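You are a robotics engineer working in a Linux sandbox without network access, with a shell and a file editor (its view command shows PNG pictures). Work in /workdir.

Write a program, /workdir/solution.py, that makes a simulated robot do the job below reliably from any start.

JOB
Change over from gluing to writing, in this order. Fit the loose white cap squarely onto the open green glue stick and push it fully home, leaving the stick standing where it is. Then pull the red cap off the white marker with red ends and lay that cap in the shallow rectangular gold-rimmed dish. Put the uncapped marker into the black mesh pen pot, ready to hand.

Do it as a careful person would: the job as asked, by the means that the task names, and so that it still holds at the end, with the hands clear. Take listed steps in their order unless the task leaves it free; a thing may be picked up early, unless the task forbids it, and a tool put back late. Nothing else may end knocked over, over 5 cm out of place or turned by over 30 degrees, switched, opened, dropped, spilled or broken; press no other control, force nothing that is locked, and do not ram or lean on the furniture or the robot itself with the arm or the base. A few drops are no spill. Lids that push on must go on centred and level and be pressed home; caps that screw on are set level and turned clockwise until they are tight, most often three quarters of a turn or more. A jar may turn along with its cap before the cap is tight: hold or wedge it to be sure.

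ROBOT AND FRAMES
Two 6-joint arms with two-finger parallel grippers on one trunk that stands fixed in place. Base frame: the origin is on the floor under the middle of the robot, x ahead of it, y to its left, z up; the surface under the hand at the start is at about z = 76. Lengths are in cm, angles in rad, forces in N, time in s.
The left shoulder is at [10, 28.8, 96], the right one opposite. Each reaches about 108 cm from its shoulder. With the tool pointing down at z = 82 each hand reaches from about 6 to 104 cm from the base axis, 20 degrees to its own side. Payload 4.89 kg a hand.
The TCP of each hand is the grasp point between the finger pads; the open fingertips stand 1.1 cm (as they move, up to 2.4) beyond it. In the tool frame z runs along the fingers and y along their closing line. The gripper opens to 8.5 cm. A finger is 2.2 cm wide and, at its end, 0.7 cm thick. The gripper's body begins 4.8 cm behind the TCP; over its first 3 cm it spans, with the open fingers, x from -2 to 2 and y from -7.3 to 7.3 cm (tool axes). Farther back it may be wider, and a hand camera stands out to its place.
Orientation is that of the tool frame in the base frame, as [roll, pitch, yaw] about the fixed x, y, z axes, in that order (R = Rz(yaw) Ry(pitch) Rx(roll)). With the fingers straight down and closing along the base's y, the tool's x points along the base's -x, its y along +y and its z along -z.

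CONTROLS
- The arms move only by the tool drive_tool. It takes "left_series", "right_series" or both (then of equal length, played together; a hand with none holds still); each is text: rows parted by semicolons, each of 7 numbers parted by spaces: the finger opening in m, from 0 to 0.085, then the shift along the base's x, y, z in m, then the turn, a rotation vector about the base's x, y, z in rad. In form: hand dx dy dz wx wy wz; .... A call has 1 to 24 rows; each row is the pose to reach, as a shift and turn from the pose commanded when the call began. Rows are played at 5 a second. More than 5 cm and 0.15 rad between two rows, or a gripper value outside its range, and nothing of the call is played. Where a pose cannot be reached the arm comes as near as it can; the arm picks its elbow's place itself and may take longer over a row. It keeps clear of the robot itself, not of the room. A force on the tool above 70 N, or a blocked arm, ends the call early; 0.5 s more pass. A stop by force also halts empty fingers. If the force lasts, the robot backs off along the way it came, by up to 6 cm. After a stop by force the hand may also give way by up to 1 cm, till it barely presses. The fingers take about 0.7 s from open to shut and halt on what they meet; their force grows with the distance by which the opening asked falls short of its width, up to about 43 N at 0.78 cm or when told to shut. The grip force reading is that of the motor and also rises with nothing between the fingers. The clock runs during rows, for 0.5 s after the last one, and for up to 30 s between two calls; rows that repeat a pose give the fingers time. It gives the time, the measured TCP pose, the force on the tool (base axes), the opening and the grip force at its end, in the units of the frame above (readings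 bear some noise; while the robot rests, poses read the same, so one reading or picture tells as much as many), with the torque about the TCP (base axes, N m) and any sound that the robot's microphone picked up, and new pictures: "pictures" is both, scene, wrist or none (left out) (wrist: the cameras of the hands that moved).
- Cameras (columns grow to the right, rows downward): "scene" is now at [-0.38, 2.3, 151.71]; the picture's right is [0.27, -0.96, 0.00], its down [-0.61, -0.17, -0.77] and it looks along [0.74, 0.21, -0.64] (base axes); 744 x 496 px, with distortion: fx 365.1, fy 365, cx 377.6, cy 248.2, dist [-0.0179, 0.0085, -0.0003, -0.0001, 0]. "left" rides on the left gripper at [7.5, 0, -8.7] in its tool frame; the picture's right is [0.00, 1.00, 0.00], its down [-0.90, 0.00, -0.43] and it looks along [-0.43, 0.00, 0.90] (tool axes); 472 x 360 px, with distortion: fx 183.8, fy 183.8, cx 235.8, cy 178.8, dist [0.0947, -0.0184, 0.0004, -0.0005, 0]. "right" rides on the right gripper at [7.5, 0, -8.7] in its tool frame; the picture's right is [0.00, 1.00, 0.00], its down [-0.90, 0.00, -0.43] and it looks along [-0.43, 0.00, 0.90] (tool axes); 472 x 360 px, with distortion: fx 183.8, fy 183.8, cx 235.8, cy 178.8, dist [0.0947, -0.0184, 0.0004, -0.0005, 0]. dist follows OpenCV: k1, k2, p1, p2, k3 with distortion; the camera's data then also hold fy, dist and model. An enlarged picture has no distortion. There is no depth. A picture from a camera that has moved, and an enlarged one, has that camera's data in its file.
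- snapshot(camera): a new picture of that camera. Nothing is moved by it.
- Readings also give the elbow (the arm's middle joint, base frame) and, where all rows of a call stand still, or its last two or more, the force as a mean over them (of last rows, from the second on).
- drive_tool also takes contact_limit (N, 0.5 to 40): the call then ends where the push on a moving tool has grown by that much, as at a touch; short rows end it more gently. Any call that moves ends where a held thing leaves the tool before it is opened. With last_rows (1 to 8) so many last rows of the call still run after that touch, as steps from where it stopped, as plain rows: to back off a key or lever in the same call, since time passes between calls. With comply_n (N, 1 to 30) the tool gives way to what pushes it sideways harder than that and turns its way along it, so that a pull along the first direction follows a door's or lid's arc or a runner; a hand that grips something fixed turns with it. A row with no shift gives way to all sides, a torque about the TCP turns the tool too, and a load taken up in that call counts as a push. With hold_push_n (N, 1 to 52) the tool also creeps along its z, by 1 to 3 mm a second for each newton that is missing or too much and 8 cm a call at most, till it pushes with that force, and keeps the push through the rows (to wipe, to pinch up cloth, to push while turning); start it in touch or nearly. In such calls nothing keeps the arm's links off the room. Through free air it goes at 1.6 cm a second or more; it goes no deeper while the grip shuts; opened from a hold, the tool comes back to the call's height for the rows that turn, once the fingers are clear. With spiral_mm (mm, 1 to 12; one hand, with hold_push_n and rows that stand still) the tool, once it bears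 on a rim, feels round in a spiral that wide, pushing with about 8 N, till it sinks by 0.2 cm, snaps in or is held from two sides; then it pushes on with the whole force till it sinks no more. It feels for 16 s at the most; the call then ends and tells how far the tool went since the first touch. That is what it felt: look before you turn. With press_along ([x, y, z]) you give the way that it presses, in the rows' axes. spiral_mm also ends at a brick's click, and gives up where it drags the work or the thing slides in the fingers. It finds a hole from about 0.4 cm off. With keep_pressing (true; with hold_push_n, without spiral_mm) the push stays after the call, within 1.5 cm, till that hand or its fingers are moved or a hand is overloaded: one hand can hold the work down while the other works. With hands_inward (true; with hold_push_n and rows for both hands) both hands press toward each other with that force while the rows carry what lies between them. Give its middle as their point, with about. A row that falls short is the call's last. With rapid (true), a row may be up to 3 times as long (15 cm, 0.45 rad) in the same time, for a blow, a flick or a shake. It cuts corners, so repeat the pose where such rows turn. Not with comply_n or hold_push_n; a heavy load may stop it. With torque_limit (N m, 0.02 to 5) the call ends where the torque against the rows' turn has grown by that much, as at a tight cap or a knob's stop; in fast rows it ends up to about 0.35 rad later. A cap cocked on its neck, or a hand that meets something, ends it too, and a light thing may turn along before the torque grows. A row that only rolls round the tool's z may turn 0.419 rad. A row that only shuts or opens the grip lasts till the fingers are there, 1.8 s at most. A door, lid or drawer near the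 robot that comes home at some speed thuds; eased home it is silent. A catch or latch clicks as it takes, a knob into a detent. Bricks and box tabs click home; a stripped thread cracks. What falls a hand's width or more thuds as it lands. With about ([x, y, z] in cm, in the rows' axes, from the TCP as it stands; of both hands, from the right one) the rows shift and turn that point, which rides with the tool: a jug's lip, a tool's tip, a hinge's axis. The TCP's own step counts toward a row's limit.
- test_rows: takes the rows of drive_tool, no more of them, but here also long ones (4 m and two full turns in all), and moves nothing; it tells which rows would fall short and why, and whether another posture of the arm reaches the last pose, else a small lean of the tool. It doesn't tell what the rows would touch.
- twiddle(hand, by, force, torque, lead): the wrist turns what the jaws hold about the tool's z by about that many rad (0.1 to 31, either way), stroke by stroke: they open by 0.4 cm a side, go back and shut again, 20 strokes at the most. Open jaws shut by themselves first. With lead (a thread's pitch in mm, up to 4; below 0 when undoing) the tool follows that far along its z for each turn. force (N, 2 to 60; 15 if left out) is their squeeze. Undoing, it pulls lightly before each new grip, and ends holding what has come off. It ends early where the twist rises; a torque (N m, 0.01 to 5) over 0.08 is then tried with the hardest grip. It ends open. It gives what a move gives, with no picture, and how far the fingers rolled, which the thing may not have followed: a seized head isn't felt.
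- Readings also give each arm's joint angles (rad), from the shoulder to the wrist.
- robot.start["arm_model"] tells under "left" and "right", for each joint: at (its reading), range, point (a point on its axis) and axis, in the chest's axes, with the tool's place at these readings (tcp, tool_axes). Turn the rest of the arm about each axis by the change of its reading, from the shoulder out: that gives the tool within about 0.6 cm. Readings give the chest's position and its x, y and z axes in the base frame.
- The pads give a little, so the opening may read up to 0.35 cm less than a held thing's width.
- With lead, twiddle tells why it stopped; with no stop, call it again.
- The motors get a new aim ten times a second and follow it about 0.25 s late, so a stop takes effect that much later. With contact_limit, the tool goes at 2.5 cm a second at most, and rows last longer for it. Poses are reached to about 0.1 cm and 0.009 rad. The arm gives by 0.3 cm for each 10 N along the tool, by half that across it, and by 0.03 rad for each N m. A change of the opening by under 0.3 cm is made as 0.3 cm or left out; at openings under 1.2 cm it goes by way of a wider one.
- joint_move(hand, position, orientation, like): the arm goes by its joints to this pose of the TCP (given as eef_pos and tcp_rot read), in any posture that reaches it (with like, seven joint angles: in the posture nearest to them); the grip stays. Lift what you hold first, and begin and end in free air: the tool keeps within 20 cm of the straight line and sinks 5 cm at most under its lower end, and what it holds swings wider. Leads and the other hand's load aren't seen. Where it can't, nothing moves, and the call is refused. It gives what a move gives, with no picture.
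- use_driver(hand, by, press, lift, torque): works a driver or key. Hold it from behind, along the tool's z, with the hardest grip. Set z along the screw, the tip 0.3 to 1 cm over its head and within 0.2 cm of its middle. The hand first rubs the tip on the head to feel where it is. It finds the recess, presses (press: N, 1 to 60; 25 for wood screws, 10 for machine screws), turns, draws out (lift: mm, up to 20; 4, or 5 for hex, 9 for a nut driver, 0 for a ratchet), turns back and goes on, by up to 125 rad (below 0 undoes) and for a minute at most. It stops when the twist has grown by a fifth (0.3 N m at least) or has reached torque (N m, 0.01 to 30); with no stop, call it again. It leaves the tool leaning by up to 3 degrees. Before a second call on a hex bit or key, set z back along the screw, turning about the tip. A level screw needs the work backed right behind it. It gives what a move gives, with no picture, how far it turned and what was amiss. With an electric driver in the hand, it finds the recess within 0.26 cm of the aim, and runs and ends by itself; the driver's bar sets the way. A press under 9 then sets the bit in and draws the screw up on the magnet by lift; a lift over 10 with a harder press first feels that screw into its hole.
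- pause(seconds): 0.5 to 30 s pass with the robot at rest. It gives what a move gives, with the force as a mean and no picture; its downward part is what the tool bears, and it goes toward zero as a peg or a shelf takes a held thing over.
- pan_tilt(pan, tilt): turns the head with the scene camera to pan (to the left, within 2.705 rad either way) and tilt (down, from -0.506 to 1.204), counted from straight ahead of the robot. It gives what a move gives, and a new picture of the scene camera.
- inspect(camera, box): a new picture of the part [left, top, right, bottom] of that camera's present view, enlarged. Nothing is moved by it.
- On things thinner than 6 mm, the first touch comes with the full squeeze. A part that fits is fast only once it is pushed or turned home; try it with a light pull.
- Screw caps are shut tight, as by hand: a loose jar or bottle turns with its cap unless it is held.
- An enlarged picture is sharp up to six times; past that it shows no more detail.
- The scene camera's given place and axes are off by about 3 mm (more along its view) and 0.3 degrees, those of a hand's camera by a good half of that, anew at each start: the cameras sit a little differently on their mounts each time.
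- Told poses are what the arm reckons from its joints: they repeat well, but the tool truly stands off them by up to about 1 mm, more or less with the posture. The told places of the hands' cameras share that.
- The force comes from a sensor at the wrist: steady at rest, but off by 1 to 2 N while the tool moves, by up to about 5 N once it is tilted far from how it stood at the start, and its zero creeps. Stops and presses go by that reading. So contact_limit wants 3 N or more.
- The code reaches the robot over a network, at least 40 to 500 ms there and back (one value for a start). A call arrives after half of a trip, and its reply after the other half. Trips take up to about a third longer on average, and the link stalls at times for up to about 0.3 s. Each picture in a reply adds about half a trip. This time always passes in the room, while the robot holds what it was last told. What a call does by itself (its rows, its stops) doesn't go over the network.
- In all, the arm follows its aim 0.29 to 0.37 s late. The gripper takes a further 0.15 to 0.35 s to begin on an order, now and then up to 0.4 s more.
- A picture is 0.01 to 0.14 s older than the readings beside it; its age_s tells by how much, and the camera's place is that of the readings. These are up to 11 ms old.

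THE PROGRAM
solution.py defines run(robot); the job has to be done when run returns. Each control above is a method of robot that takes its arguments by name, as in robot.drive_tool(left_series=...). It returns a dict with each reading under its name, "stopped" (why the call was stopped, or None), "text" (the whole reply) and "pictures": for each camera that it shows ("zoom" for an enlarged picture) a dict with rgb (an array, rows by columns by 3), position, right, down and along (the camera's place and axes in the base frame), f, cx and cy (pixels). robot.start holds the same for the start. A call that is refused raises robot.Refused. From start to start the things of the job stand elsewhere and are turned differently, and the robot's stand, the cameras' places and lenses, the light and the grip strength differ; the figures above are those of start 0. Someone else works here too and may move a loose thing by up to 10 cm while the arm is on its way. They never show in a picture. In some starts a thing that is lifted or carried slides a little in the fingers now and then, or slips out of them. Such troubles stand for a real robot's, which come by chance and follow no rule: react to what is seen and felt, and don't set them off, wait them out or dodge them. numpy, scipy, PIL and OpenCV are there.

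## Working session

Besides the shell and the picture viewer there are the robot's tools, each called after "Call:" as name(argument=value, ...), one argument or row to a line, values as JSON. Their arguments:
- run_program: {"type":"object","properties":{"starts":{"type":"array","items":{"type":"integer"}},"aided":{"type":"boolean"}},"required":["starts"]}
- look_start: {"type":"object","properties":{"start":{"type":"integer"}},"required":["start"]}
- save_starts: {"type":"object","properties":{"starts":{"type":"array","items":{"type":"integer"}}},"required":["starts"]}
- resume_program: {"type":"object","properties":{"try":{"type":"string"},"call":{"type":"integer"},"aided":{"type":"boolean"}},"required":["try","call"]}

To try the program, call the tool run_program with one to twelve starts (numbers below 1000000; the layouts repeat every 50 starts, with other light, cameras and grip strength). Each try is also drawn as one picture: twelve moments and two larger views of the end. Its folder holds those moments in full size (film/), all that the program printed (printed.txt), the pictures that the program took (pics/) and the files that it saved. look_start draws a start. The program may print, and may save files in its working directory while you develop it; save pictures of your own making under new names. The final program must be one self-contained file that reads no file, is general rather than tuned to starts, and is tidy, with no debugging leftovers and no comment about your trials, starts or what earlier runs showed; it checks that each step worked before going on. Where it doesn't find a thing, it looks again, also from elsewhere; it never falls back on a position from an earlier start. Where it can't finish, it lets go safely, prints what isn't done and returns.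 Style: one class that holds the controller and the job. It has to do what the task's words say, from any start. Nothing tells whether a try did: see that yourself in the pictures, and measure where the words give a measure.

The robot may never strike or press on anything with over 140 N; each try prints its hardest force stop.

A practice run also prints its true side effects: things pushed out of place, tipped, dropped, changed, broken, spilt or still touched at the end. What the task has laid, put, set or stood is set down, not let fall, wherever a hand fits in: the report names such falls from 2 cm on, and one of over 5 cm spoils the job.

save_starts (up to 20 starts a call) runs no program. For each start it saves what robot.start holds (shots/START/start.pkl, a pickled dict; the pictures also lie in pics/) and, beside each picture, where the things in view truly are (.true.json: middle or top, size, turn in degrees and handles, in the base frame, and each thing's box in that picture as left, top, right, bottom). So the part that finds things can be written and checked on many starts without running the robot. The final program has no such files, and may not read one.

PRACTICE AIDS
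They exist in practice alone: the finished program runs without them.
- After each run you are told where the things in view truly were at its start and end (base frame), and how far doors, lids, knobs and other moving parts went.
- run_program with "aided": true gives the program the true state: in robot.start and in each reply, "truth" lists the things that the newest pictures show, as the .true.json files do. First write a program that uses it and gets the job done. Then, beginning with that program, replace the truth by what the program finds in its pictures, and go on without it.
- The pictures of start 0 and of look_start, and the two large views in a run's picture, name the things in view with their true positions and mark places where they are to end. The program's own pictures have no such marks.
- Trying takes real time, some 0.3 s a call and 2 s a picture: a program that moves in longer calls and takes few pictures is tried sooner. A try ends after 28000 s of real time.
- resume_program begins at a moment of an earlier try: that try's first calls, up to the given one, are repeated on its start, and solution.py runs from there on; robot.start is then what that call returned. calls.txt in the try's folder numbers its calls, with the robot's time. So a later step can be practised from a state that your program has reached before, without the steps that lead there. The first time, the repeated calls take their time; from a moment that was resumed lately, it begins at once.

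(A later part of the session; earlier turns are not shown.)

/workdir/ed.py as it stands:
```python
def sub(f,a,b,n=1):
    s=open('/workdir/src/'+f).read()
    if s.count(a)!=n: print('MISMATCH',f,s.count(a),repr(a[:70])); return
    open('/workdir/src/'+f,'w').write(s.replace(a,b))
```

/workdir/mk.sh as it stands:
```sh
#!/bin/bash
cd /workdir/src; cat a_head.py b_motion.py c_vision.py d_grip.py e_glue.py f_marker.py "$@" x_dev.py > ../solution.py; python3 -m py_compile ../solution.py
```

```bash
cd /workdir && grep -n -A3 "^class Job" src/a_head.py | cat -A | head; grep -n "key, pitch" solution.py | awk '{print length($0)}'; python3 -c "
L=open('solution.py').read().split('\n'); print(sorted(map(len,L))[-5:])"; sed -n 1,50p solution.py
```

```text
124
[119, 119, 120, 120, 120]
"""Change over from gluing to writing.

The white lid is pressed onto the glue stick, the marker's red cap is pulled off and laid in the dish, and the
uncapped marker is stood in the pen pot. Things are found by fitting coloured models of them to the pictures.

The dish lies beyond the fingers' reach, so the marker, held by its tail, carries its loose cap there on its nose.
Where even that is too short, the longer pencil is borrowed as the carrier and then put back.

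Lengths are in cm. A pose is a pair (place, axes); a round thing's z runs from its foot or tail to its top or point.
"""
import itertools
from collections import namedtuple

import cv2
import numpy as np
from scipy.spatial.transform import Rotation

X, Y, Z = np.eye(3)
ORIGIN = np.zeros(3), np.eye(3)
HANDS = ("left", "right")
OTHER = {"left": "right", "right": "left"}
INWARD = {"left": -1.0, "right": 1.0}
JOINTS = [0, 1, 3, 4, 5, 6]
CAMERA_AXES = ("right", "down", "along")

TABLE = 76.0
FINGERTIP = 2.35
FOREARM_R, WRIST_R = 6.0, 5.0
TRUNK_R, FOLDED = 28.0, 2.62  # a wrist nearer to the robot's axis, or an elbow bent more, may meet the robot itself
STICK_R, STICK_H, SEAT, CAPPED_H = 1.25, 8.3, 6.62, 9.35
LID_R, LID_H, LID_DOME = 1.3, 2.7, 0.22
MARKER_R, MARKER_L, TAIL_L, BARREL_END = 0.7, 12.2, 1.15, 9.55
CAP_R, CAP_BORE, CAP_L = 0.8, 0.6, 3.65
PENCIL_R, PENCIL_L, SHAFT = 0.38, 17.2, (2.35, 16.05)
POT_R, POT_H, POT_FLOOR = 4.0, 9.8, 0.7
DISH_HALF, DISH_CORNER, DISH_RIM = np.array([5.6, 7.9]), 1.5, 78.0
CLUTTER = 78.6  # the flat things on the craft mat are no higher than this
HOVER, PARKING = 12.0, 112.0
ATTEMPTS = 15

GAP = 1.12  # drawn out this far, the cap is off its seat and only hangs on the nose
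THREADED = {"bare marker": MARKER_L - BARREL_END - GAP, "pencil": 2.5}  # how far a carrier's point goes into the cap
DEEP = 3.5  # how far past the dish's rim the nib goes where the arm allows
VIEWS = (-4.5, 5.5)  # the camera looks into the dish from this far to either side of that way

WOOD = np.array([0.15, -0.245])  # the table's red and blue over green, as logarithms


def unit(v):
    v = np.asarray(v, float)
```

```bash
cd /workdir && grep -n "class Job" src/*.py solution.py | cat -A; grep -n -B3 -A3 "class Trouble" src/a_head.py | cat -A | head -20; sed -n 180,190p src/a_head.py; head -5 src/b_motion.py | cat -A
```

```text
src/b_motion.py:1:class Job:$
solution.py:188:class Job:$
181-}$
182-$
183-$
184:class Trouble(Exception):$
185-    """A step did not work."""$
186-$
187-$
                 0.0, 0.0, [(DISH_RIM, np.eye(3))], 0.4, 55, (0.25, 0.1)),
}


class Trouble(Exception):
    """A step did not work."""


class Job:$
    def __init__(self, robot):$
        self.robot = robot$
        self.last = robot.start$
        self.opening = {hand: 8.5 for hand in HANDS}$
```

```bash
cd /workdir && python3 - <<'EOF'
from ed import sub
sub('b_motion.py','class Job:\n','class Job:\n    """The controller of the two arms, and the job that they do."""\n\n')
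EOF
./mk.sh g_run.py; cat sm.sh lg.sh
```

```text
#!/bin/bash
# compact summary of dev runs
for r in runs/$1*; do echo -n "== ${r#runs/}: "; python3 - $r <<'P'
import sys,re
out=[]; rej=0
for l in open(sys.argv[1]+'/log.txt'):
    l=l.rstrip(); n=l[:3].strip(); t=re.sub(r' +',' ',l[9:])
    if t.startswith('hold ') and ' moved ' in t:
        m=float(t.split('moved ')[1].split()[0]); q=float(t.split(' q ')[1].split()[0]); e=re.search(r'err \[(.*?)\]',t); e=max(abs(float(x)) for x in e.group(1).split()) if e else 0
        if m>0.3 or e>0.35 or q<0.4: out.append('%s hold %s m%.2f q%.1f e%.1f'%(n,t.split()[2],m,q,e))
    elif t.startswith('measure'):
        e=re.search(r'\] ?(REJECT )?\[(.*?)\]',t); e=max(abs(float(x)) for x in e.group(2).split()) if e else 0
        if 'REJECT' in t: rej+=1
        if ('REJECT' in t and rej<5) or ('REJECT' not in t and e>(2.5 if 'scene' in t else 0.5)): out.append('%s %s%s e%.1f'%(n,t[8:].split(' z ')[0],' REJ' if 'REJ' in t else '',e))
    elif t.startswith(('TROUBLE','short','glide','slope','top','touch','inset','pot floor')): out.append('%s %s'%(n,t.split(' [')[0][:60]))
    elif t.startswith(('stripped nib','pushed nib')): out.append(t[:4]+t.split('cap')[1].split(' mk')[0].rsplit(' ',1)[0])
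    elif t.startswith('lane'): out.append('lane %.0f/%.1f'%tuple(map(float,t.split()[1:3])))
    elif t.startswith('gap'): out.append('gap '+t.split()[5])
    elif t.startswith('hold ('): out.append(t.split(',',1)[1].strip(' )').replace("'",'').replace(',',''))
    elif t.startswith('cap q'): out.append(t[4:10])
    elif t.startswith('in pot'): out.append(t)
    elif 'stopped' in t and 'as much as was asked' not in t and 'left the tool' not in t: out.append('%s %s'%(n,t.strip()[:100]))
    elif 'Error' in l or 'File' in l: out.append(l)
print('; '.join(out)[:900])
P
done
#!/bin/bash
# lg.sh pattern run...
p=$1; shift; for d in "$@"; do for r in runs/${d}*; do echo "== $r"; grep -E "$p" $r/log.txt | cut -c1-200; done; done
```

Call:
run_program(
  starts=[226,126,3,17,33,188],
  aided=true,
)

```text
start 226: the program ran to its end; ended at 509 s after 260 calls; force stops 0; side effects: none; picture: runs/064_start226/film.png
truly, at the start (base frame, cm): glue stick middle [66.0, 9.7, 80.1], turned -79.0 degrees; red marker middle [70.1, 9.1, 76.8], turned 0.0 degrees; gold-rimmed dish middle [130.2, 1.9, 77.1], turned 91.0 degrees; pen pot middle [58.8, -25.2, 80.9], turned 169.0 degrees; glue stick cap middle [72.0, 27.0, 77.3], turned -90.0 degrees; red marker cap middle [70.2, 14.4, 76.8], turned 0.0 degrees
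truly, at the end (base frame, cm): glue stick middle [66.1, 9.6, 80.1], turned -79.0 degrees; red marker middle [59.0, -25.4, 81.5], turned -107.0 degrees; gold-rimmed dish middle [130.2, 1.9, 77.1], turned 91.0 degrees; pen pot middle [58.8, -25.2, 80.9], turned 169.0 degrees
truly, parts that move: swing-out ruler turns from 0 (shut) to 90 (open) degrees: 0 at the start, 0 to 0 on the way, 0 at the end; trimmer rail turns from 0 (shut) to 100 (open) degrees: -0 at the start, -0 to -0 on the way, -0 at the end; tape runner cover turns from 0 (shut) to 105 (open) degrees: -0 at the start, -0 to -0 on the way, -0 at the end; width stop slides from 0 (shut) to 90 (open) mm: 0 at the start, 0 to 0 on the way, 0 at the end; blue ink pad lid turns from 0 (shut) to 150 (open) degrees: -0 at the start, -0 to -0 on the way, -0 at the end
Trouble: the pencil slipped out of the fingers
Done.

start 126: the program ran to its end; ended at 482 s after 241 calls; force stops 0; side effects: none; picture: runs/064_start126/film.png
truly, at the start (base frame, cm): glue stick middle [66.0, 9.7, 80.1], turned -79.0 degrees; red marker middle [70.1, 9.1, 76.8], turned 0.0 degrees; gold-rimmed dish middle [130.2, 1.9, 77.1], turned 91.0 degrees; pen pot middle [58.8, -25.2, 80.9], turned 169.0 degrees; glue stick cap middle [72.0, 27.0, 77.3], turned -90.0 degrees; red marker cap middle [70.2, 14.4, 76.8], turned 0.0 degrees
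truly, at the end (base frame, cm): glue stick middle [66.2, 9.7, 80.1], turned -79.0 degrees; red marker middle [59.9, -24.1, 82.1], turned -85.0 degrees; gold-rimmed dish middle [130.2, 1.9, 77.1], turned 91.0 degrees; pen pot middle [58.8, -25.2, 80.9], turned 169.0 degrees
truly, parts that move: swing-out ruler turns from 0 (shut) to 90 (open) degrees: 0 at the start, 0 to 0 on the way, 0 at the end; trimmer rail turns from 0 (shut) to 100 (open) degrees: -0 at the start, -0 to -0 on the way, -0 at the end; width stop slides from 0 (shut) to 90 (open) mm: 0 at the start, 0 to 0 on the way, 0 at the end; blue ink pad lid turns from 0 (shut) to 150 (open) degrees: -0 at the start, -0 to -0 on the way, -0 at the end
Done.

start 3: the program ran to its end; ended at 372 s after 160 calls; force stops 0; side effects: none; picture: runs/064_start3/film.png
truly, at the start (base frame, cm): glue stick middle [56.9, 37.8, 80.1], turned -134.0 degrees; red marker middle [60.1, 9.1, 76.8], turned 0.0 degrees; gold-rimmed dish middle [115.8, 0.7, 77.1], turned -90.0 degrees; pen pot middle [53.9, -17.9, 80.9], turned 68.0 degrees
truly, at the end (base frame, cm): glue stick middle [57.0, 37.8, 80.1], turned -134.0 degrees; red marker middle [53.6, -16.3, 82.2], turned -113.0 degrees; gold-rimmed dish middle [115.8, 0.7, 77.1], turned -90.0 degrees; pen pot middle [53.9, -17.9, 80.9], turned 68.0 degrees; glue stick cap middle [57.0, 37.8, 84.0], turned -80.0 degrees
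truly, parts that move: swing-out ruler turns from 0 (shut) to 90 (open) degrees: 0 at the start, 0 to 0 on the way, 0 at the end; trimmer rail turns from 0 (shut) to 100 (open) degrees: -0 at the start, -0 to -0 on the way, -0 at the end; tape runner cover turns from 0 (shut) to 105 (open) degrees: -0 at the start, -0 to -0 on the way, -0 at the end; width stop slides from 0 (shut) to 90 (open) mm: 0 at the start, 0 to 0 on the way, 0 at the end
Trouble: the lid has slid in the fingers
Trouble: the marker slipped out of the fingers
Trouble: the bare marker slipped out of the fingers
Done.

start 17: the program ran to its end; ended at 290 s after 144 calls; force stops 0; side effects: none; picture: runs/064_start17/film.png
truly, at the start (base frame, cm): glue stick middle [63.6, 3.0, 80.1], turned -95.0 degrees; red marker middle [70.1, 9.1, 76.8], turned 0.0 degrees; gold-rimmed dish middle [125.8, 0.7, 77.1], turned -90.0 degrees; pen pot middle [67.8, -5.5, 80.9], turned -70.0 degrees; glue stick cap middle [72.0, 27.0, 77.3], turned -90.0 degrees; red marker cap middle [70.2, 14.4, 76.8], turned 0.0 degrees
truly, at the end (base frame, cm): glue stick middle [63.7, 2.8, 80.1], turned -95.0 degrees; red marker middle [68.0, -3.7, 82.3], turned -140.0 degrees; gold-rimmed dish middle [125.8, 0.7, 77.1], turned -90.0 degrees; pen pot middle [67.8, -5.5, 80.9], turned -70.0 degrees
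truly, parts that move: swing-out ruler turns from 0 (shut) to 90 (open) degrees: 0 at the start, 0 to 0 on the way, 0 at the end; trimmer rail turns from 0 (shut) to 100 (open) degrees: -0 at the start, -0 to -0 on the way, -0 at the end; width stop slides from 0 (shut) to 90 (open) mm: 0 at the start, 0 to 0 on the way, 0 at the end
Trouble: the bare marker slipped out of the fingers
Done.

start 33: the program ran to its end; ended at 249 s after 125 calls; force stops 0; side effects: none; picture: runs/064_start33/film.png
truly, at the start (base frame, cm): glue stick middle [61.0, 5.9, 80.1], turned -73.0 degrees; red marker middle [70.1, 4.1, 76.8], turned 0.0 degrees; gold-rimmed dish middle [125.8, -4.3, 77.1], turned -90.0 degrees; pen pot middle [69.3, -32.1, 80.9], turned -5.0 degrees; glue stick cap middle [72.0, 22.0, 77.3], turned -90.0 degrees; red marker cap middle [70.2, 9.4, 76.8], turned 0.0 degrees
truly, at the end (base frame, cm): glue stick middle [61.2, 6.0, 80.1], turned -74.0 degrees; red marker middle [69.2, -33.7, 82.1], turned -156.0 degrees; gold-rimmed dish middle [125.8, -4.3, 77.1], turned -90.0 degrees; pen pot middle [69.3, -32.1, 80.9], turned -5.0 degrees
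truly, parts that move: swing-out ruler turns from 0 (shut) to 90 (open) degrees: 0 at the start, 0 to 0 on the way, 0 at the end; trimmer rail turns from 0 (shut) to 100 (open) degrees: -0 at the start, -0 to -0 on the way, -0 at the end; tape runner cover turns from 0 (shut) to 105 (open) degrees: -0 at the start, -0 to -0 on the way, -0 at the end; width stop slides from 0 (shut) to 90 (open) mm: 0 at the start, 0 to 0 on the way, 0 at the end
Done.

start 188: the program ran to its end; ended at 201 s after 106 calls; force stops 0; side effects: none; picture: runs/064_start188/film.png
truly, at the start (base frame, cm): glue stick middle [59.8, 6.1, 80.1], turned -142.0 degrees; red marker middle [65.1, 4.1, 76.8], turned 0.0 degrees; gold-rimmed dish middle [120.8, -4.3, 77.1], turned -90.0 degrees; pen pot middle [78.3, -48.6, 80.9], turned -13.0 degrees; glue stick cap middle [67.0, 22.0, 77.3], turned -90.0 degrees; red marker cap middle [65.2, 9.4, 76.8], turned 0.0 degrees; gold button middle [87.8, -13.9, 76.8], turned -56.0 degrees
truly, at the end (base frame, cm): glue stick middle [59.8, 6.1, 80.1], turned -143.0 degrees; red marker middle [78.4, -48.7, 81.5], turned -146.0 degrees; gold-rimmed dish middle [120.8, -4.3, 77.1], turned -90.0 degrees; pen pot middle [78.3, -48.6, 80.9], turned -13.0 degrees
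truly, parts that move: swing-out ruler turns from 0 (shut) to 90 (open) degrees: 0 at the start, 0 to 0 on the way, 0 at the end; trimmer rail turns from 0 (shut) to 100 (open) degrees: -0 at the start, -0 to -0 on the way, -0 at the end; red ink pad lid turns from 0 (shut) to 150 (open) degrees: -0 at the start, -0 to -0 on the way, -0 at the end; tape runner cover turns from 0 (shut) to 105 (open) degrees: -0 at the start, -0 to -0 on the way, -0 at the end; width stop slides from 0 (shut) to 90 (open) mm: 0 at the start, 0 to 0 on the way, 0 at the end
Done.
```

```bash
cd /workdir && ./sm.sh 064; grep -l EXCEPTION runs/064*/log.txt
```

```text
== 064_start126: 9 pot scene q 0.11 s 3 REJ e38.9; 24 touch 0.10; right 1.8 0.55; left 0.6 0.35; 64 hold marker m0.00 q0.0 e0.2; 67 hold marker m0.00 q0.0 e0.1; gap 1.06; lane 12/2.9; stri; q 0.86; 162 inset 2.24; in pot 0.0000; 230 pot floor -0.51; in pot 0.0253
== 064_start17: 9 pot scene q 0.16 s 3 REJ e57.9; 20 hold lid m0.31 q0.9 e0.1; 24 touch 0.14; left 0.6 0.35; gap 1.14; lane 12/2.1; stri (1.4 1.7 78.30) 125; q 0.86; push (2.8 2.6 77.80) 104; q 0.89; 101 glide room 0.6; push (2.6 2.2 77.80) 104; q 0.89; push (3.4 2.9 77.40) 90; q 0.88; 119 inset 2.85; 121 hold bare m0.85 q0.9 e0.1; 127 TROUBLE the bare marker slipped out of the fingers; in pot 0.0274
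== 064_start188: 23 touch 0.07; right 1.8 0.35; gap 1.07; lane 15/3.5; stri; q 0.75; 89 inset 2.39; 91 hold bare m0.45 q1.0 e0.2; 95 pot floor -0.20; in pot 0.0253
== 064_start226: 23 touch 0.17; right 1.8 0.55; left 0.6 0.35; 63 hold marker m0.00 q0.0 e0.1; 66 hold marker m0.00 q0.0 e0.1; gap 0.99; 114 TROUBLE the pencil slipped out of the fingers; lane 12/3.0; stri; q 0.83; 178 inset 2.22; in pot 0.0000; 249 pot floor -0.16; in pot 0.0232
== 064_start3: 19 hold lid m0.71 q1.0 e0.1; 19 TROUBLE the lid has slid in the fingers; 44 touch 0.11; right 1.8 0.35; 74 TROUBLE the marker slipped out of the fingers; right 1.8 0.35; gap 0.99; lane 15/3.5; stri; q 0.82; 140 inset 2.78; 142 hold bare m0.55 q0.9 e0.1; 145 TROUBLE the bare marker slipped out of the fingers; in pot 0.0261
== 064_start33: 23 touch 0.01; right 0.6 0.45; gap 1.07; 75 dish right q 0.64 s 136 e0.5; lane 16/1.5; stri; q 0.81; push (2.4 2.4 78.10) 112; q 0.86; push (3.6 2.6 77.60) 95; q 0.87; 108 inset 2.44; 114 pot floor -0.48; in pot 0.0271
```

View /workdir/runs/064_start226/film.png

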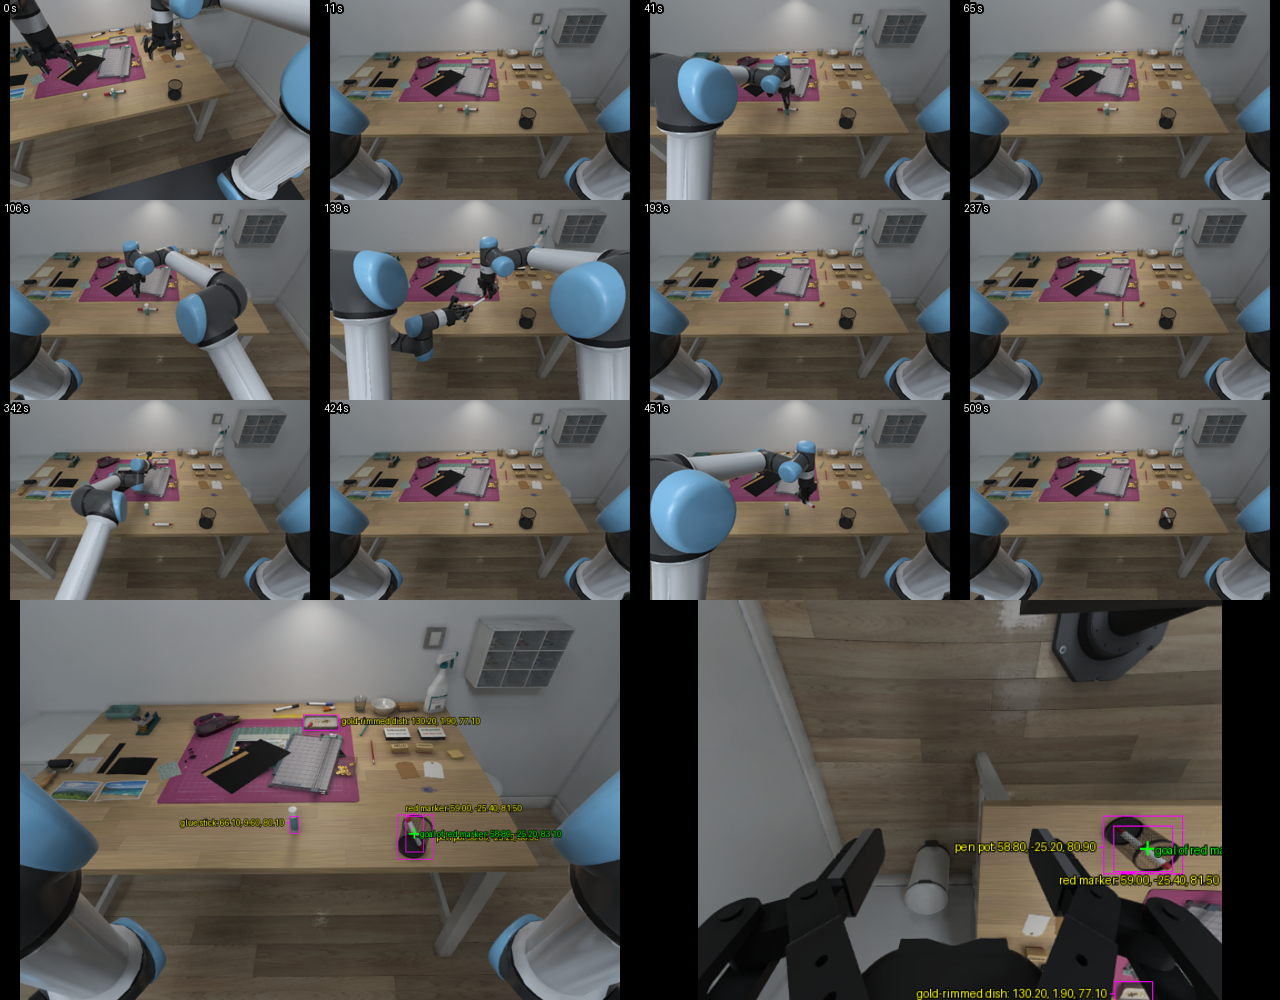

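```bash
cd /workdir && tail -14 runs/064_start3/log.txt | cut -c1-220; echo; tail -14 runs/064_start17/log.txt | cut -c1-220; sed -n '121,129p' runs/064_start17/calls.txt | cut -c1-300
```

```text
136  318 measure dish right q 0.64 s 147 z [0. 0. 1.]  [ 0.21 -0.13  0.  ] tilt 0
139  322 measure dish right q 0.64 s 150 z [0. 0. 1.]  [ 0.18 -0.06  0.  ] tilt 0
140  322 cap q 0.82 s 219 [ 0.92  0.39 -0.04] notruth
140  322 lip [111.57  -5.2   77.01] 1.1782225451261734
140  322 inset 2.78 [113.27  -4.49  77.42]
142  334 hold right bare marker moved 0.55 q 0.95 (-0.30 -0.55) [ 0.24 -0.    0.87] ang 13.9 err [0.03 0.06 0.01] tilt 166
143  334 measure pot right q 0.47 s 80 z [0. 0. 1.]  [ 0.15 -0.04  0.  ] tilt 0
145  341     stopped in row 6 (right hand): the held thing left the tool; the commanded pose is now the heard: thud
145  341 TROUBLE the bare marker slipped out of the fingers
152  355 measure capped stick scene q 0.94 s 95 z [0. 0. 1.]  [-0.67  0.17  0.05] tilt 0
153  355 measure pot scene q 0.60 s 84 z [0. 0. 1.]  [-0.8   0.29  0.  ] tilt 0
155  362 measure pot right q 0.53 s 79 z [0. 0. 1.]  [-0.1  -0.07  0.  ] tilt 0
156  362 in pot 0.0261
160  372 cpu 22

119  237 cap q 0.88 s 248 [ 0.86 -0.51 -0.03] notruth
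119  237 lip [121.89   6.66  76.79] 1.8503359081578812
119  237 inset 2.85 [123.48   5.72  77.22]
121  250 hold left bare marker moved 0.85 q 0.88 (0.00 -0.85) [ 0.38 -0.    1.82] ang 11.0 err [-0.08  0.13 -0.05] tilt 170
122  250 measure pot left q 0.53 s 79 z [0. 0. 1.]  [-0.04  0.05  0.  ] tilt 0
124  252 hold left bare marker moved 0.00 q 0.90 (0.00 0.00) [ 0.38 -0.    1.82] ang 11.0 err [-0.08  0.13 -0.04] tilt 171
125  252 measure pot left q 0.57 s 78 z [0. 0. 1.]  [-0.01  0.04  0.  ] tilt 0
127  258     stopped in row 11 (left hand): the held thing left the tool; the commanded pose is now the
127  258 TROUBLE the bare marker slipped out of the fingers
134  271 measure capped stick scene q 0.93 s 74 z [0. 0. 1.]  [ 0.18 -0.04  0.05] tilt 0
135  271 measure pot scene q 0.35 s 79 z [0. 0. 1.]  [ 0.14 -0.07  0.  ] tilt 0
138  279 measure pot left q 0.58 s 82 z [0. 0. 1.]  [-0.09  0.06  0.  ] tilt 0
139  279 in pot 0.0274
144  290 cpu 39
121 249.6 s inspect
122 249.8 s inspect
123 251.7 s drive_tool
124 251.8 s inspect
125 252.0 s inspect
126 254.0 s drive_tool
127 258.0 s drive_tool
128 259.6 s drive_tool
129 261.4 s drive_tool
```

Call:
run_program(
  starts=[500,501,502,503,504,505,506,507,508,509,510,512],
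  aided=true,
)

```text
start 500: the program ran to its end; ended at 254 s after 110 calls; force stops 0; side effects: none; picture: runs/065_start500/film.png
truly, at the start (base frame, cm): glue stick middle [52.3, 33.2, 80.1], turned -137.0 degrees; red marker middle [60.1, 9.1, 76.8], turned 0.0 degrees; gold-rimmed dish middle [115.8, 0.7, 77.1], turned -90.0 degrees; pen pot middle [73.7, -23.0, 80.9], turned 25.0 degrees; glue stick cap middle [62.0, 27.0, 77.3], turned -90.0 degrees; red marker cap middle [60.2, 14.4, 76.8], turned 0.0 degrees; gold button middle [82.8, -8.9, 76.8], turned -56.0 degrees; gold button middle [83.6, -6.9, 77.4], turned 97.0 degrees
truly, at the end (base frame, cm): glue stick middle [52.4, 33.3, 80.1], turned -137.0 degrees; red marker middle [73.6, -22.7, 81.5], turned 135.0 degrees; gold-rimmed dish middle [115.8, 0.7, 77.1], turned -90.0 degrees; pen pot middle [73.7, -23.0, 80.9], turned 25.0 degrees
truly, parts that move: swing-out ruler turns from 0 (shut) to 90 (open) degrees: 0 at the start, 0 to 0 on the way, 0 at the end; trimmer rail turns from 0 (shut) to 100 (open) degrees: -0 at the start, -0 to -0 on the way, -0 at the end; tape runner cover turns from 0 (shut) to 105 (open) degrees: -0 at the start, -0 to -0 on the way, -0 at the end; width stop slides from 0 (shut) to 90 (open) mm: 0 at the start, 0 to 0 on the way, 0 at the end
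Done.

start 501: the program ran to its end; ended at 268 s after 129 calls; force stops 0; side effects: none; picture: runs/065_start501/film.png
truly, at the start (base frame, cm): glue stick middle [58.6, 26.3, 80.1], turned -136.0 degrees; red marker middle [70.1, 9.1, 76.8], turned 0.0 degrees; gold-rimmed dish middle [125.8, 0.7, 77.1], turned -90.0 degrees; pen pot middle [71.3, -43.6, 80.9], turned 38.0 degrees; glue stick cap middle [72.0, 27.0, 77.3], turned -90.0 degrees; red marker cap middle [70.2, 14.4, 76.8], turned 0.0 degrees
truly, at the end (base frame, cm): glue stick middle [58.7, 26.3, 80.1], turned -137.0 degrees; red marker middle [71.5, -43.8, 81.5], turned -9.0 degrees; gold-rimmed dish middle [125.8, 0.7, 77.1], turned -90.0 degrees; pen pot middle [71.4, -43.7, 80.9], turned 38.0 degrees
truly, parts that move: swing-out ruler turns from 0 (shut) to 90 (open) degrees: 0 at the start, 0 to 0 on the way, 0 at the end; trimmer rail turns from 0 (shut) to 100 (open) degrees: -0 at the start, -0 to -0 on the way, -0 at the end; width stop slides from 0 (shut) to 90 (open) mm: 0 at the start, 0 to 0 on the way, 0 at the end
Done.

start 502: the program ran to its end; ended at 240 s after 125 calls; force stops 0; side effects: none; picture: runs/065_start502/film.png
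truly, at the start (base frame, cm): glue stick middle [60.5, 27.7, 80.1], turned 177.0 degrees; red marker middle [65.1, 14.1, 76.8], turned 0.0 degrees; gold-rimmed dish middle [120.8, 5.7, 77.1], turned -90.0 degrees; pen pot middle [72.3, -37.8, 80.9], turned 153.0 degrees; glue stick cap middle [67.0, 32.0, 77.3], turned -90.0 degrees; red marker cap middle [65.2, 19.4, 76.8], turned 0.0 degrees
truly, at the end (base frame, cm): glue stick middle [60.6, 27.7, 80.1], turned 177.0 degrees; red marker middle [70.7, -38.0, 82.2], turned -151.0 degrees; gold-rimmed dish middle [120.9, 5.8, 77.1], turned -90.0 degrees; pen pot middle [72.3, -37.8, 80.9], turned 153.0 degrees
truly, parts that move: swing-out ruler turns from 0 (shut) to 90 (open) degrees: 0 at the start, 0 to 0 on the way, 0 at the end; trimmer rail turns from 0 (shut) to 100 (open) degrees: -0 at the start, -0 to -0 on the way, -0 at the end; tape runner cover turns from 0 (shut) to 105 (open) degrees: -0 at the start, -0 to -0 on the way, -0 at the end; width stop slides from 0 (shut) to 90 (open) mm: 0 at the start, 0 to 0 on the way, 0 at the end; red ink pad lid turns from 0 (shut) to 150 (open) degrees: -0 at the start, -0 to -0 on the way, -0 at the end
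Done.

start 503: the program ran to its end; ended at 262 s after 135 calls; force stops 0; side effects: none; picture: runs/065_start503/film.png
truly, at the start (base frame, cm): glue stick middle [56.9, 37.8, 80.1], turned -134.0 degrees; red marker middle [60.1, 9.1, 76.8], turned 0.0 degrees; gold-rimmed dish middle [115.8, 0.7, 77.1], turned -90.0 degrees; pen pot middle [53.9, -17.9, 80.9], turned 68.0 degrees; glue stick cap middle [62.0, 27.0, 77.3], turned -90.0 degrees
truly, at the end (base frame, cm): glue stick middle [57.0, 37.8, 80.1], turned -135.0 degrees; red marker middle [55.2, -16.9, 82.2], turned -123.0 degrees; gold-rimmed dish middle [115.8, 0.7, 77.1], turned -90.0 degrees; pen pot middle [53.9, -17.9, 80.9], turned 68.0 degrees; glue stick cap middle [57.0, 37.8, 84.0], turned -75.0 degrees
truly, parts that move: swing-out ruler turns from 0 (shut) to 90 (open) degrees: 0 at the start, 0 to 0 on the way, 0 at the end; trimmer rail turns from 0 (shut) to 100 (open) degrees: -0 at the start, -0 to -0 on the way, -0 at the end; tape runner cover turns from 0 (shut) to 105 (open) degrees: -0 at the start, -0 to -0 on the way, -0 at the end; width stop slides from 0 (shut) to 90 (open) mm: 0 at the start, 0 to 0 on the way, 0 at the end
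Trouble: the marker slipped out of the fingers
Done.

start 504: the program ran to its end; ended at 223 s after 109 calls; force stops 0; side effects: none; picture: runs/065_start504/film.png
truly, at the start (base frame, cm): glue stick middle [64.0, 25.2, 80.1], turned 47.0 degrees; red marker middle [65.1, 14.1, 76.8], turned 0.0 degrees; gold-rimmed dish middle [120.8, 5.7, 77.1], turned -90.0 degrees; pen pot middle [71.5, -35.4, 80.9], turned 127.0 degrees; glue stick cap middle [67.0, 32.0, 77.3], turned -90.0 degrees; red marker cap middle [65.2, 19.4, 76.8], turned 0.0 degrees
truly, at the end (base frame, cm): glue stick middle [64.1, 25.2, 80.1], turned 47.0 degrees; red marker middle [71.5, -35.7, 81.5], turned -6.0 degrees; gold-rimmed dish middle [120.8, 5.7, 77.1], turned -90.0 degrees; pen pot middle [71.5, -35.4, 80.9], turned 127.0 degrees
truly, parts that move: swing-out ruler turns from 0 (shut) to 90 (open) degrees: 0 at the start, 0 to 0 on the way, 0 at the end; trimmer rail turns from 0 (shut) to 100 (open) degrees: -0 at the start, -0 to -0 on the way, -0 at the end; tape runner cover turns from 0 (shut) to 105 (open) degrees: -0 at the start, -0 to -0 on the way, -0 at the end; width stop slides from 0 (shut) to 90 (open) mm: 0 at the start, 0 to 0 on the way, 0 at the end
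Done.

start 505: the program ran to its end; ended at 200 s after 103 calls; force stops 0; side effects: none; picture: runs/065_start505/film.png
truly, at the start (base frame, cm): glue stick middle [45.3, 34.3, 80.1], turned -155.0 degrees; red marker middle [60.1, 14.1, 76.8], turned 0.0 degrees; gold-rimmed dish middle [118.9, 4.0, 77.1], turned 91.0 degrees; pen pot middle [56.5, -22.0, 80.9], turned -151.0 degrees; glue stick cap middle [62.0, 32.0, 77.3], turned -90.0 degrees; gold button middle [82.8, -3.9, 76.8], turned -56.0 degrees; red marker cap middle [60.2, 19.4, 76.8], turned 0.0 degrees; gold button middle [83.6, -2.0, 77.4], turned 97.0 degrees; gold button middle [83.5, -3.0, 77.1], turned 63.0 degrees; gold button middle [83.9, -1.0, 77.1], turned 46.0 degrees; gold button middle [86.2, -1.5, 77.1], turned 80.0 degrees; clear charm box middle [86.5, -2.9, 77.6], turned -102.0 degrees
truly, at the end (base frame, cm): glue stick middle [45.4, 34.3, 80.1], turned -156.0 degrees; red marker middle [56.7, -22.0, 81.5], turned -81.0 degrees; gold-rimmed dish middle [118.9, 4.0, 77.1], turned 91.0 degrees; pen pot middle [56.5, -22.0, 80.9], turned -151.0 degrees; glue stick cap middle [45.4, 34.3, 84.0], turned -93.0 degrees
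truly, parts that move: swing-out ruler turns from 0 (shut) to 90 (open) degrees: 0 at the start, 0 to 0 on the way, 0 at the end; trimmer rail turns from 0 (shut) to 100 (open) degrees: -0 at the start, -0 to -0 on the way, -0 at the end; tape runner cover turns from 0 (shut) to 105 (open) degrees: -0 at the start, -0 to -0 on the way, -0 at the end; width stop slides from 0 (shut) to 90 (open) mm: 0 at the start, 0 to 0 on the way, 0 at the end; blue ink pad lid turns from 0 (shut) to 150 (open) degrees: -0 at the start, -0 to -0 on the way, -0 at the end
Trouble: the bare marker slipped out of the fingers
Done.

start 506: the program ran to its end; ended at 196 s after 107 calls; force stops 0; side effects: none; picture: runs/065_start506/film.png
truly, at the start (base frame, cm): glue stick middle [74.8, -9.4, 80.1], turned -61.0 degrees; red marker middle [70.1, 4.1, 76.8], turned 0.0 degrees; gold-rimmed dish middle [125.8, -4.3, 77.1], turned -90.0 degrees; pen pot middle [60.3, -16.4, 80.9], turned -142.0 degrees; glue stick cap middle [72.0, 22.0, 77.3], turned -90.0 degrees; red marker cap middle [70.2, 9.4, 76.8], turned 0.0 degrees
truly, at the end (base frame, cm): glue stick middle [74.8, -9.4, 80.1], turned -62.0 degrees; red marker middle [58.8, -16.3, 82.1], turned -144.0 degrees; gold-rimmed dish middle [125.8, -4.3, 77.1], turned -90.0 degrees; pen pot middle [60.3, -16.4, 80.9], turned -142.0 degrees
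truly, parts that move: swing-out ruler turns from 0 (shut) to 90 (open) degrees: 0 at the start, 0 to 0 on the way, 0 at the end; trimmer rail turns from 0 (shut) to 100 (open) degrees: -0 at the start, -0 to -0 on the way, -0 at the end; tape runner cover turns from 0 (shut) to 105 (open) degrees: -0 at the start, -0 to -0 on the way, -0 at the end; width stop slides from 0 (shut) to 90 (open) mm: 0 at the start, 0 to 0 on the way, 0 at the end; blue ink pad lid turns from 0 (shut) to 150 (open) degrees: -0 at the start, -0 to -0 on the way, -0 at the end
Done.

start 507: the program ran to its end; ended at 509 s after 203 calls; force stops 0; side effects: none; picture: runs/065_start507/film.png
truly, at the start (base frame, cm): glue stick middle [71.2, 23.8, 80.1], turned -31.0 degrees; red marker middle [65.1, 14.1, 76.8], turned 0.0 degrees; gold-rimmed dish middle [120.8, 5.7, 77.1], turned -90.0 degrees; pen pot middle [87.8, -14.5, 80.9], turned 107.0 degrees; glue stick cap middle [67.0, 32.0, 77.3], turned -90.0 degrees; red marker cap middle [65.2, 19.4, 76.8], turned 0.0 degrees
truly, at the end (base frame, cm): glue stick middle [71.2, 23.8, 80.1], turned -32.0 degrees; red marker middle [86.2, -14.4, 82.2], turned 97.0 degrees; gold-rimmed dish middle [120.8, 5.7, 77.1], turned -90.0 degrees; pen pot middle [87.8, -14.5, 80.9], turned 107.0 degrees
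truly, parts that move: swing-out ruler turns from 0 (shut) to 90 (open) degrees: 0 at the start, 0 to 0 on the way, 0 at the end; trimmer rail turns from 0 (shut) to 100 (open) degrees: -0 at the start, -0 to -0 on the way, -0 at the end; width stop slides from 0 (shut) to 90 (open) mm: 0 at the start, 0 to 0 on the way, 0 at the end
Trouble: the marker slipped out of the fingers
Trouble: the marker slipped out of the fingers
Trouble: the marker slipped out of the fingers
Done.

start 508: the program ran to its end; ended at 235 s after 113 calls; force stops 0; side effects: none; picture: runs/065_start508/film.png
truly, at the start (base frame, cm): glue stick middle [61.7, 17.7, 80.1], turned 31.0 degrees; red marker middle [65.1, 4.1, 76.8], turned 0.0 degrees; gold-rimmed dish middle [125.5, -5.4, 77.1], turned -90.0 degrees; pen pot middle [76.7, -25.5, 80.9], turned 156.0 degrees; glue stick cap middle [67.0, 22.0, 77.3], turned -90.0 degrees
truly, at the end (base frame, cm): glue stick middle [61.9, 17.7, 80.1], turned 29.0 degrees; red marker middle [76.8, -25.6, 81.5], turned -131.0 degrees; gold-rimmed dish middle [125.5, -5.4, 77.1], turned -90.0 degrees; pen pot middle [76.7, -25.5, 80.9], turned 156.0 degrees
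truly, parts that move: swing-out ruler turns from 0 (shut) to 90 (open) degrees: 0 at the start, 0 to 0 on the way, 0 at the end; trimmer rail turns from 0 (shut) to 100 (open) degrees: -0 at the start, -0 to -0 on the way, -0 at the end; tape runner cover turns from 0 (shut) to 105 (open) degrees: -0 at the start, -0 to -0 on the way, -0 at the end; width stop slides from 0 (shut) to 90 (open) mm: 0 at the start, 0 to 0 on the way, 0 at the end; blue ink pad lid turns from 0 (shut) to 150 (open) degrees: -0 at the start, -0 to -0 on the way, -0 at the end
Done.

start 509: the program ran to its end; ended at 259 s after 117 calls; force stops 0; side effects: none; picture: runs/065_start509/film.png
truly, at the start (base frame, cm): glue stick middle [71.9, 29.7, 80.1], turned 17.0 degrees; red marker middle [65.1, 14.1, 76.8], turned 0.0 degrees; gold-rimmed dish middle [120.8, 5.7, 77.1], turned -90.0 degrees; pen pot middle [71.1, -42.7, 80.9], turned 115.0 degrees; glue stick cap middle [67.0, 32.0, 77.3], turned -90.0 degrees; red marker cap middle [65.2, 19.4, 76.8], turned 0.0 degrees
truly, at the end (base frame, cm): glue stick middle [72.0, 29.7, 80.1], turned 18.0 degrees; red marker middle [71.8, -44.2, 82.2], turned -86.0 degrees; gold-rimmed dish middle [120.8, 5.7, 77.1], turned -90.0 degrees; pen pot middle [71.1, -42.7, 80.9], turned 115.0 degrees
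truly, parts that move: swing-out ruler turns from 0 (shut) to 90 (open) degrees: 0 at the start, 0 to 0 on the way, 0 at the end; trimmer rail turns from 0 (shut) to 100 (open) degrees: -0 at the start, -0 to -0 on the way, -0 at the end; width stop slides from 0 (shut) to 90 (open) mm: 0 at the start, 0 to 0 on the way, 0 at the end
Done.

start 510: the program ran to its end; ended at 274 s after 119 calls; force stops 0; side effects: none; picture: runs/065_start510/film.png
truly, at the start (base frame, cm): glue stick middle [60.8, 14.4, 80.1], turned -145.0 degrees; red marker middle [70.1, 9.1, 76.8], turned 0.0 degrees; gold-rimmed dish middle [125.8, 0.7, 77.1], turned -90.0 degrees; pen pot middle [84.3, -32.5, 80.9], turned 147.0 degrees; glue stick cap middle [72.0, 27.0, 77.3], turned -90.0 degrees; red marker cap middle [70.2, 14.4, 76.8], turned 0.0 degrees
truly, at the end (base frame, cm): glue stick middle [60.9, 14.4, 80.1], turned -146.0 degrees; red marker middle [84.6, -32.5, 81.5], turned 3.0 degrees; gold-rimmed dish middle [125.8, 0.7, 77.1], turned -90.0 degrees; pen pot middle [84.4, -32.6, 80.9], turned 147.0 degrees
truly, parts that move: swing-out ruler turns from 0 (shut) to 90 (open) degrees: 0 at the start, 0 to 0 on the way, 0 at the end; trimmer rail turns from 0 (shut) to 100 (open) degrees: -0 at the start, -0 to -0 on the way, -0 at the end; blue ink pad lid turns from 0 (shut) to 150 (open) degrees: -0 at the start, -0 to -0 on the way, -0 at the end; width stop slides from 0 (shut) to 90 (open) mm: 0 at the start, 0 to 0 on the way, 0 at the end
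Done.

start 512: the program ran to its end; ended at 274 s after 123 calls; force stops 0; side effects: none; picture: runs/065_start512/film.png
truly, at the start (base frame, cm): glue stick middle [70.7, 29.7, 80.1], turned -164.0 degrees; red marker middle [70.1, 4.1, 76.8], turned 0.0 degrees; gold-rimmed dish middle [125.8, -4.3, 77.1], turned -90.0 degrees; pen pot middle [76.3, -32.1, 80.9], turned 16.0 degrees; glue stick cap middle [72.0, 22.0, 77.3], turned -90.0 degrees; red marker cap middle [70.2, 9.4, 76.8], turned 0.0 degrees
truly, at the end (base frame, cm): glue stick middle [70.8, 29.7, 80.1], turned -165.0 degrees; red marker middle [75.9, -33.7, 82.2], turned -155.0 degrees; gold-rimmed dish middle [125.8, -4.3, 77.1], turned -90.0 degrees; pen pot middle [76.3, -32.1, 80.9], turned 16.0 degrees
truly, parts that move: swing-out ruler turns from 0 (shut) to 90 (open) degrees: 0 at the start, 0 to 0 on the way, 0 at the end; trimmer rail turns from 0 (shut) to 100 (open) degrees: -0 at the start, -0 to -0 on the way, -0 at the end; tape runner cover turns from 0 (shut) to 105 (open) degrees: -0 at the start, -0 to -0 on the way, -0 at the end; width stop slides from 0 (shut) to 90 (open) mm: 0 at the start, 0 to 0 on the way, 0 at the end
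Done.
```

```bash
cd /workdir && ./sm.sh 065; grep -l EXCEPTION runs/065*/log.txt
```

```text
== 065_start500: 21 touch 0.06; left 1.8 0.35; gap 1.14; lane 15/3.5; stri (2.5 3.1 77.40) 90; q 0.84; 91 inset 2.36; 98 pot floor -inf; in pot 0.0262
== 065_start501: 23 touch 0.10; left 0.6 0.35; gap 0.99; lane 12/1.7; stri (1.7 2.5 78.20) 120; q 0.77; 92 glide room 0.5; push (3.1 3.0 77.70) 101; 93 glide room 0.6; q 0.86; 102 glide room 0.3; push (3.4 3.3 77.40) 90; 103 glide room 0.4; q 0.86; 110 inset 3.08; 117 pot floor -0.13; in pot 0.0257
== 065_start502: 22 touch 0.05; right 1.8 0.35; gap 1.14; lane 14/3.2; stri (1.6 2.5 78.20) 121; q 0.86; push (2.7 2.8 77.90) 105; q 0.86; push (3.5 2.8 77.50) 90; q 0.86; 108 inset 2.80; 114 pot floor -0.26; in pot 0.0257
== 065_start503: 23 touch 0.13; right 1.8 0.35; 53 TROUBLE the marker slipped out of the fingers; right 1.8 0.35; gap 1.14; lane 15/3.5; stri (3.3 3.2 77.40) 90; q 0.82; 118 inset 3.10; 120 hold bare m0.55 q1.0 e0.1; 124 pot floor -0.23; in pot 0.0262
== 065_start504: 22 touch 0.00; 32 dish scene q 0.49 s 19 REJ e13.9; 33 dish scene q 0.51 s 93 e3.2; left 1.8 0.35; gap 1.06; lane 15/3.5; stri (3.5 3.1 77.40) 90; q 0.84; 90 inset 3.10; 97 pot floor -0.32; in pot 0.0256
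== 065_start505: 21 touch -0.02; right 1.8 0.35; gap 1.14; lane 15/3.5; stri; q 0.81; 87 inset 2.96; 88 TROUBLE the bare marker slipped out of the fingers; in pot 0.0257
== 065_start506: 23 touch 0.13; 34 dish scene q 0.34 s 32 REJ e22.1; right 0.6 0.35; gap 1.07; lane 13/2.9; stri (2.5 2.7 77.40) 90; q 0.68; 90 inset 2.50; 96 pot floor -0.45; in pot 0.0267
== 065_start507: 22 touch 0.10; left 1.8 0.45; 54 TROUBLE the marker slipped out of the fingers; left 1.8 0.45; 81 TROUBLE the marker slipped out of the fingers; left 1.8 0.45; 109 TROUBLE the marker slipped out of the fingers; left 1.8 0.45; gap 1.07; lane 15/3.5; stri (2.1 2.6 78.10) 112; q 0.86; push (3.9 2.4 77.60) 96; q 0.86; 184 inset 2.05; 191 pot floor -0.12; in pot 0.0359
== 065_start508: 22 touch 0.04; right 0.6 0.55; gap 1.14; lane 12/2.2; stri (1.7 2.2 78.20) 119; q 0.74; push (3.4 2.3 77.70) 99; q 0.76; 96 inset 2.28; 102 pot floor -0.44; in pot 0.0270
== 065_start509: 22 touch 0.12; left 1.8 0.35; gap 1.14; lane 15/3.5; stri (3.4 3.3 77.40) 90; q 0.80; 89 inset 3.32; 92 hold bare m0.75 q1.0 e0.1; 107 pot floor -0.12; in pot 0.0227
== 065_start510: 23 touch 0.04; left 0.6 0.35; gap 1.06; lane 13/1.7; stri (2.0 2.9 78.10) 115; q 0.80; push (3.3 3.1 77.60) 99; q 0.82; 100 inset 2.96; 107 pot floor -0.26; in pot 0.0268
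== 065_start512: 22 touch 0.07; right 0.6 0.55; gap 1.07; lane 13/1.6; stri; q 0.88; push (2.4 2.5 78.10) 112; q 0.84; push (3.5 2.8 77.40) 90; q 0.77; 106 inset 2.65; 112 pot floor -0.26; in pot 0.0266
```

```bash
cd /workdir && tail -12 runs/065_start505/log.txt | cut -c1-220; echo; tail -8 runs/065_start500/log.txt | cut -c1-220; grep -B3 -A1 TROUBLE runs/065_start507/log.txt | cut -c1-200
```

```text
 83  161 measure dish right q 0.68 s 156 z [0. 0. 1.]  [ 0.32 -0.06  0.  ] tilt 0
 86  164 measure dish right q 0.65 s 147 z [0. 0. 1.]  [ 0.32 -0.09  0.  ] tilt 0
 87  164 cap q 0.81 s 252 [ 0.92  0.39 -0.02] notruth
 87  164 lip [115.67  -1.77  77.07] 1.984366388248103
 87  164 inset 2.96 [117.37  -1.06  77.51]
 88  174     stopped in row 21 (right hand): the held thing left the tool; the commanded pose is now th
 88  174 TROUBLE the bare marker slipped out of the fingers
 95  186 measure capped stick scene q 0.95 s 83 z [0. 0. 1.]  [-0.27  0.06  0.05] tilt 0
 96  186 measure pot scene q 0.45 s 84 z [0. 0. 1.]  [-0.37 -0.56  0.  ] tilt 0
 98  191 measure pot right q 0.44 s 83 z [0. 0. 1.]  [-0.06  0.01  0.  ] tilt 0
 99  191 in pot 0.0257
103  200 cpu 17

 91  195 inset 2.36 [112.75   5.28  77.52]
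 94  211 hold left bare marker moved 0.00 q 1.00 (0.15 -0.05) [0.03 0.   0.66] ang 19.7 err [-0.09 -0.04 -0.31] tilt 172
 95  211 measure pot left q 0.53 s 80 z [0. 0. 1.]  [-0.24 -0.03  0.  ] tilt 0
 98  223 pot floor -inf [ 0.45  0.07 -0.89]
 99  223 measure pot left q 0.16 s 67 z [0. 0. 1.]  [-0.11 -0.01  0.  ] tilt 0
105  243 measure pot right q 0.49 s 84 z [0. 0. 1.]  [-0.05 -0.07  0.  ] tilt 0
106  243 in pot 0.0262
110  254 cpu 22
 52  125 hold right marker moved 0.00 q 1.00 (-0.15 0.00) [-6.51 -0.    1.81] ang 90.2 err [ 0.02 -0.15  0.01] tilt 89
 52  125 meeting [56.  6. 93.] [ 0.7  -0.72 -0.  ]
 54  133     stopped in row 11 (right hand): the held thing left the tool; the commanded pose is now th heard: thud
 54  133 TROUBLE the marker slipped out of the fingers
 60  145 measure capped stick scene q 0.84 s 107 z [0. 0. 1.]  [-0.11 -0.58  0.05] tilt 0
--
 77  196 measure marker right q 0.80 s 116 z [-0.01 -1.    0.  ]  [-0.13 -0.05 -0.05] tilt 89
 80  207 take right marker w 1.4 F 24.9 [-0.02 -0.05  0.05] tilt 90
 81  209     stopped in row 8 (right hand): the held thing left the tool; the commanded pose is now the heard: thud, thud
 81  209 TROUBLE the marker slipped out of the fingers
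 87  221 measure capped stick scene q 0.84 s 107 z [0. 0. 1.]  [-0.1  -0.57  0.05] tilt 0
--
105  272 measure marker right q 0.79 s 117 z [-0.13 -0.99  0.  ]  [-0.11  0.03 -0.05] tilt 89
108  282 take right marker w 1.4 F 24.3 [-0.03  0.03 -0.05] tilt 89
109  285     stopped in row 8 (right hand): the held thing left the tool; the commanded pose is now the heard: thud
109  285 TROUBLE the marker slipped out of the fingers
115  297 measure capped stick scene q 0.84 s 107 z [0. 0. 1.]  [-0.1  -0.57  0.05] tilt 0
```

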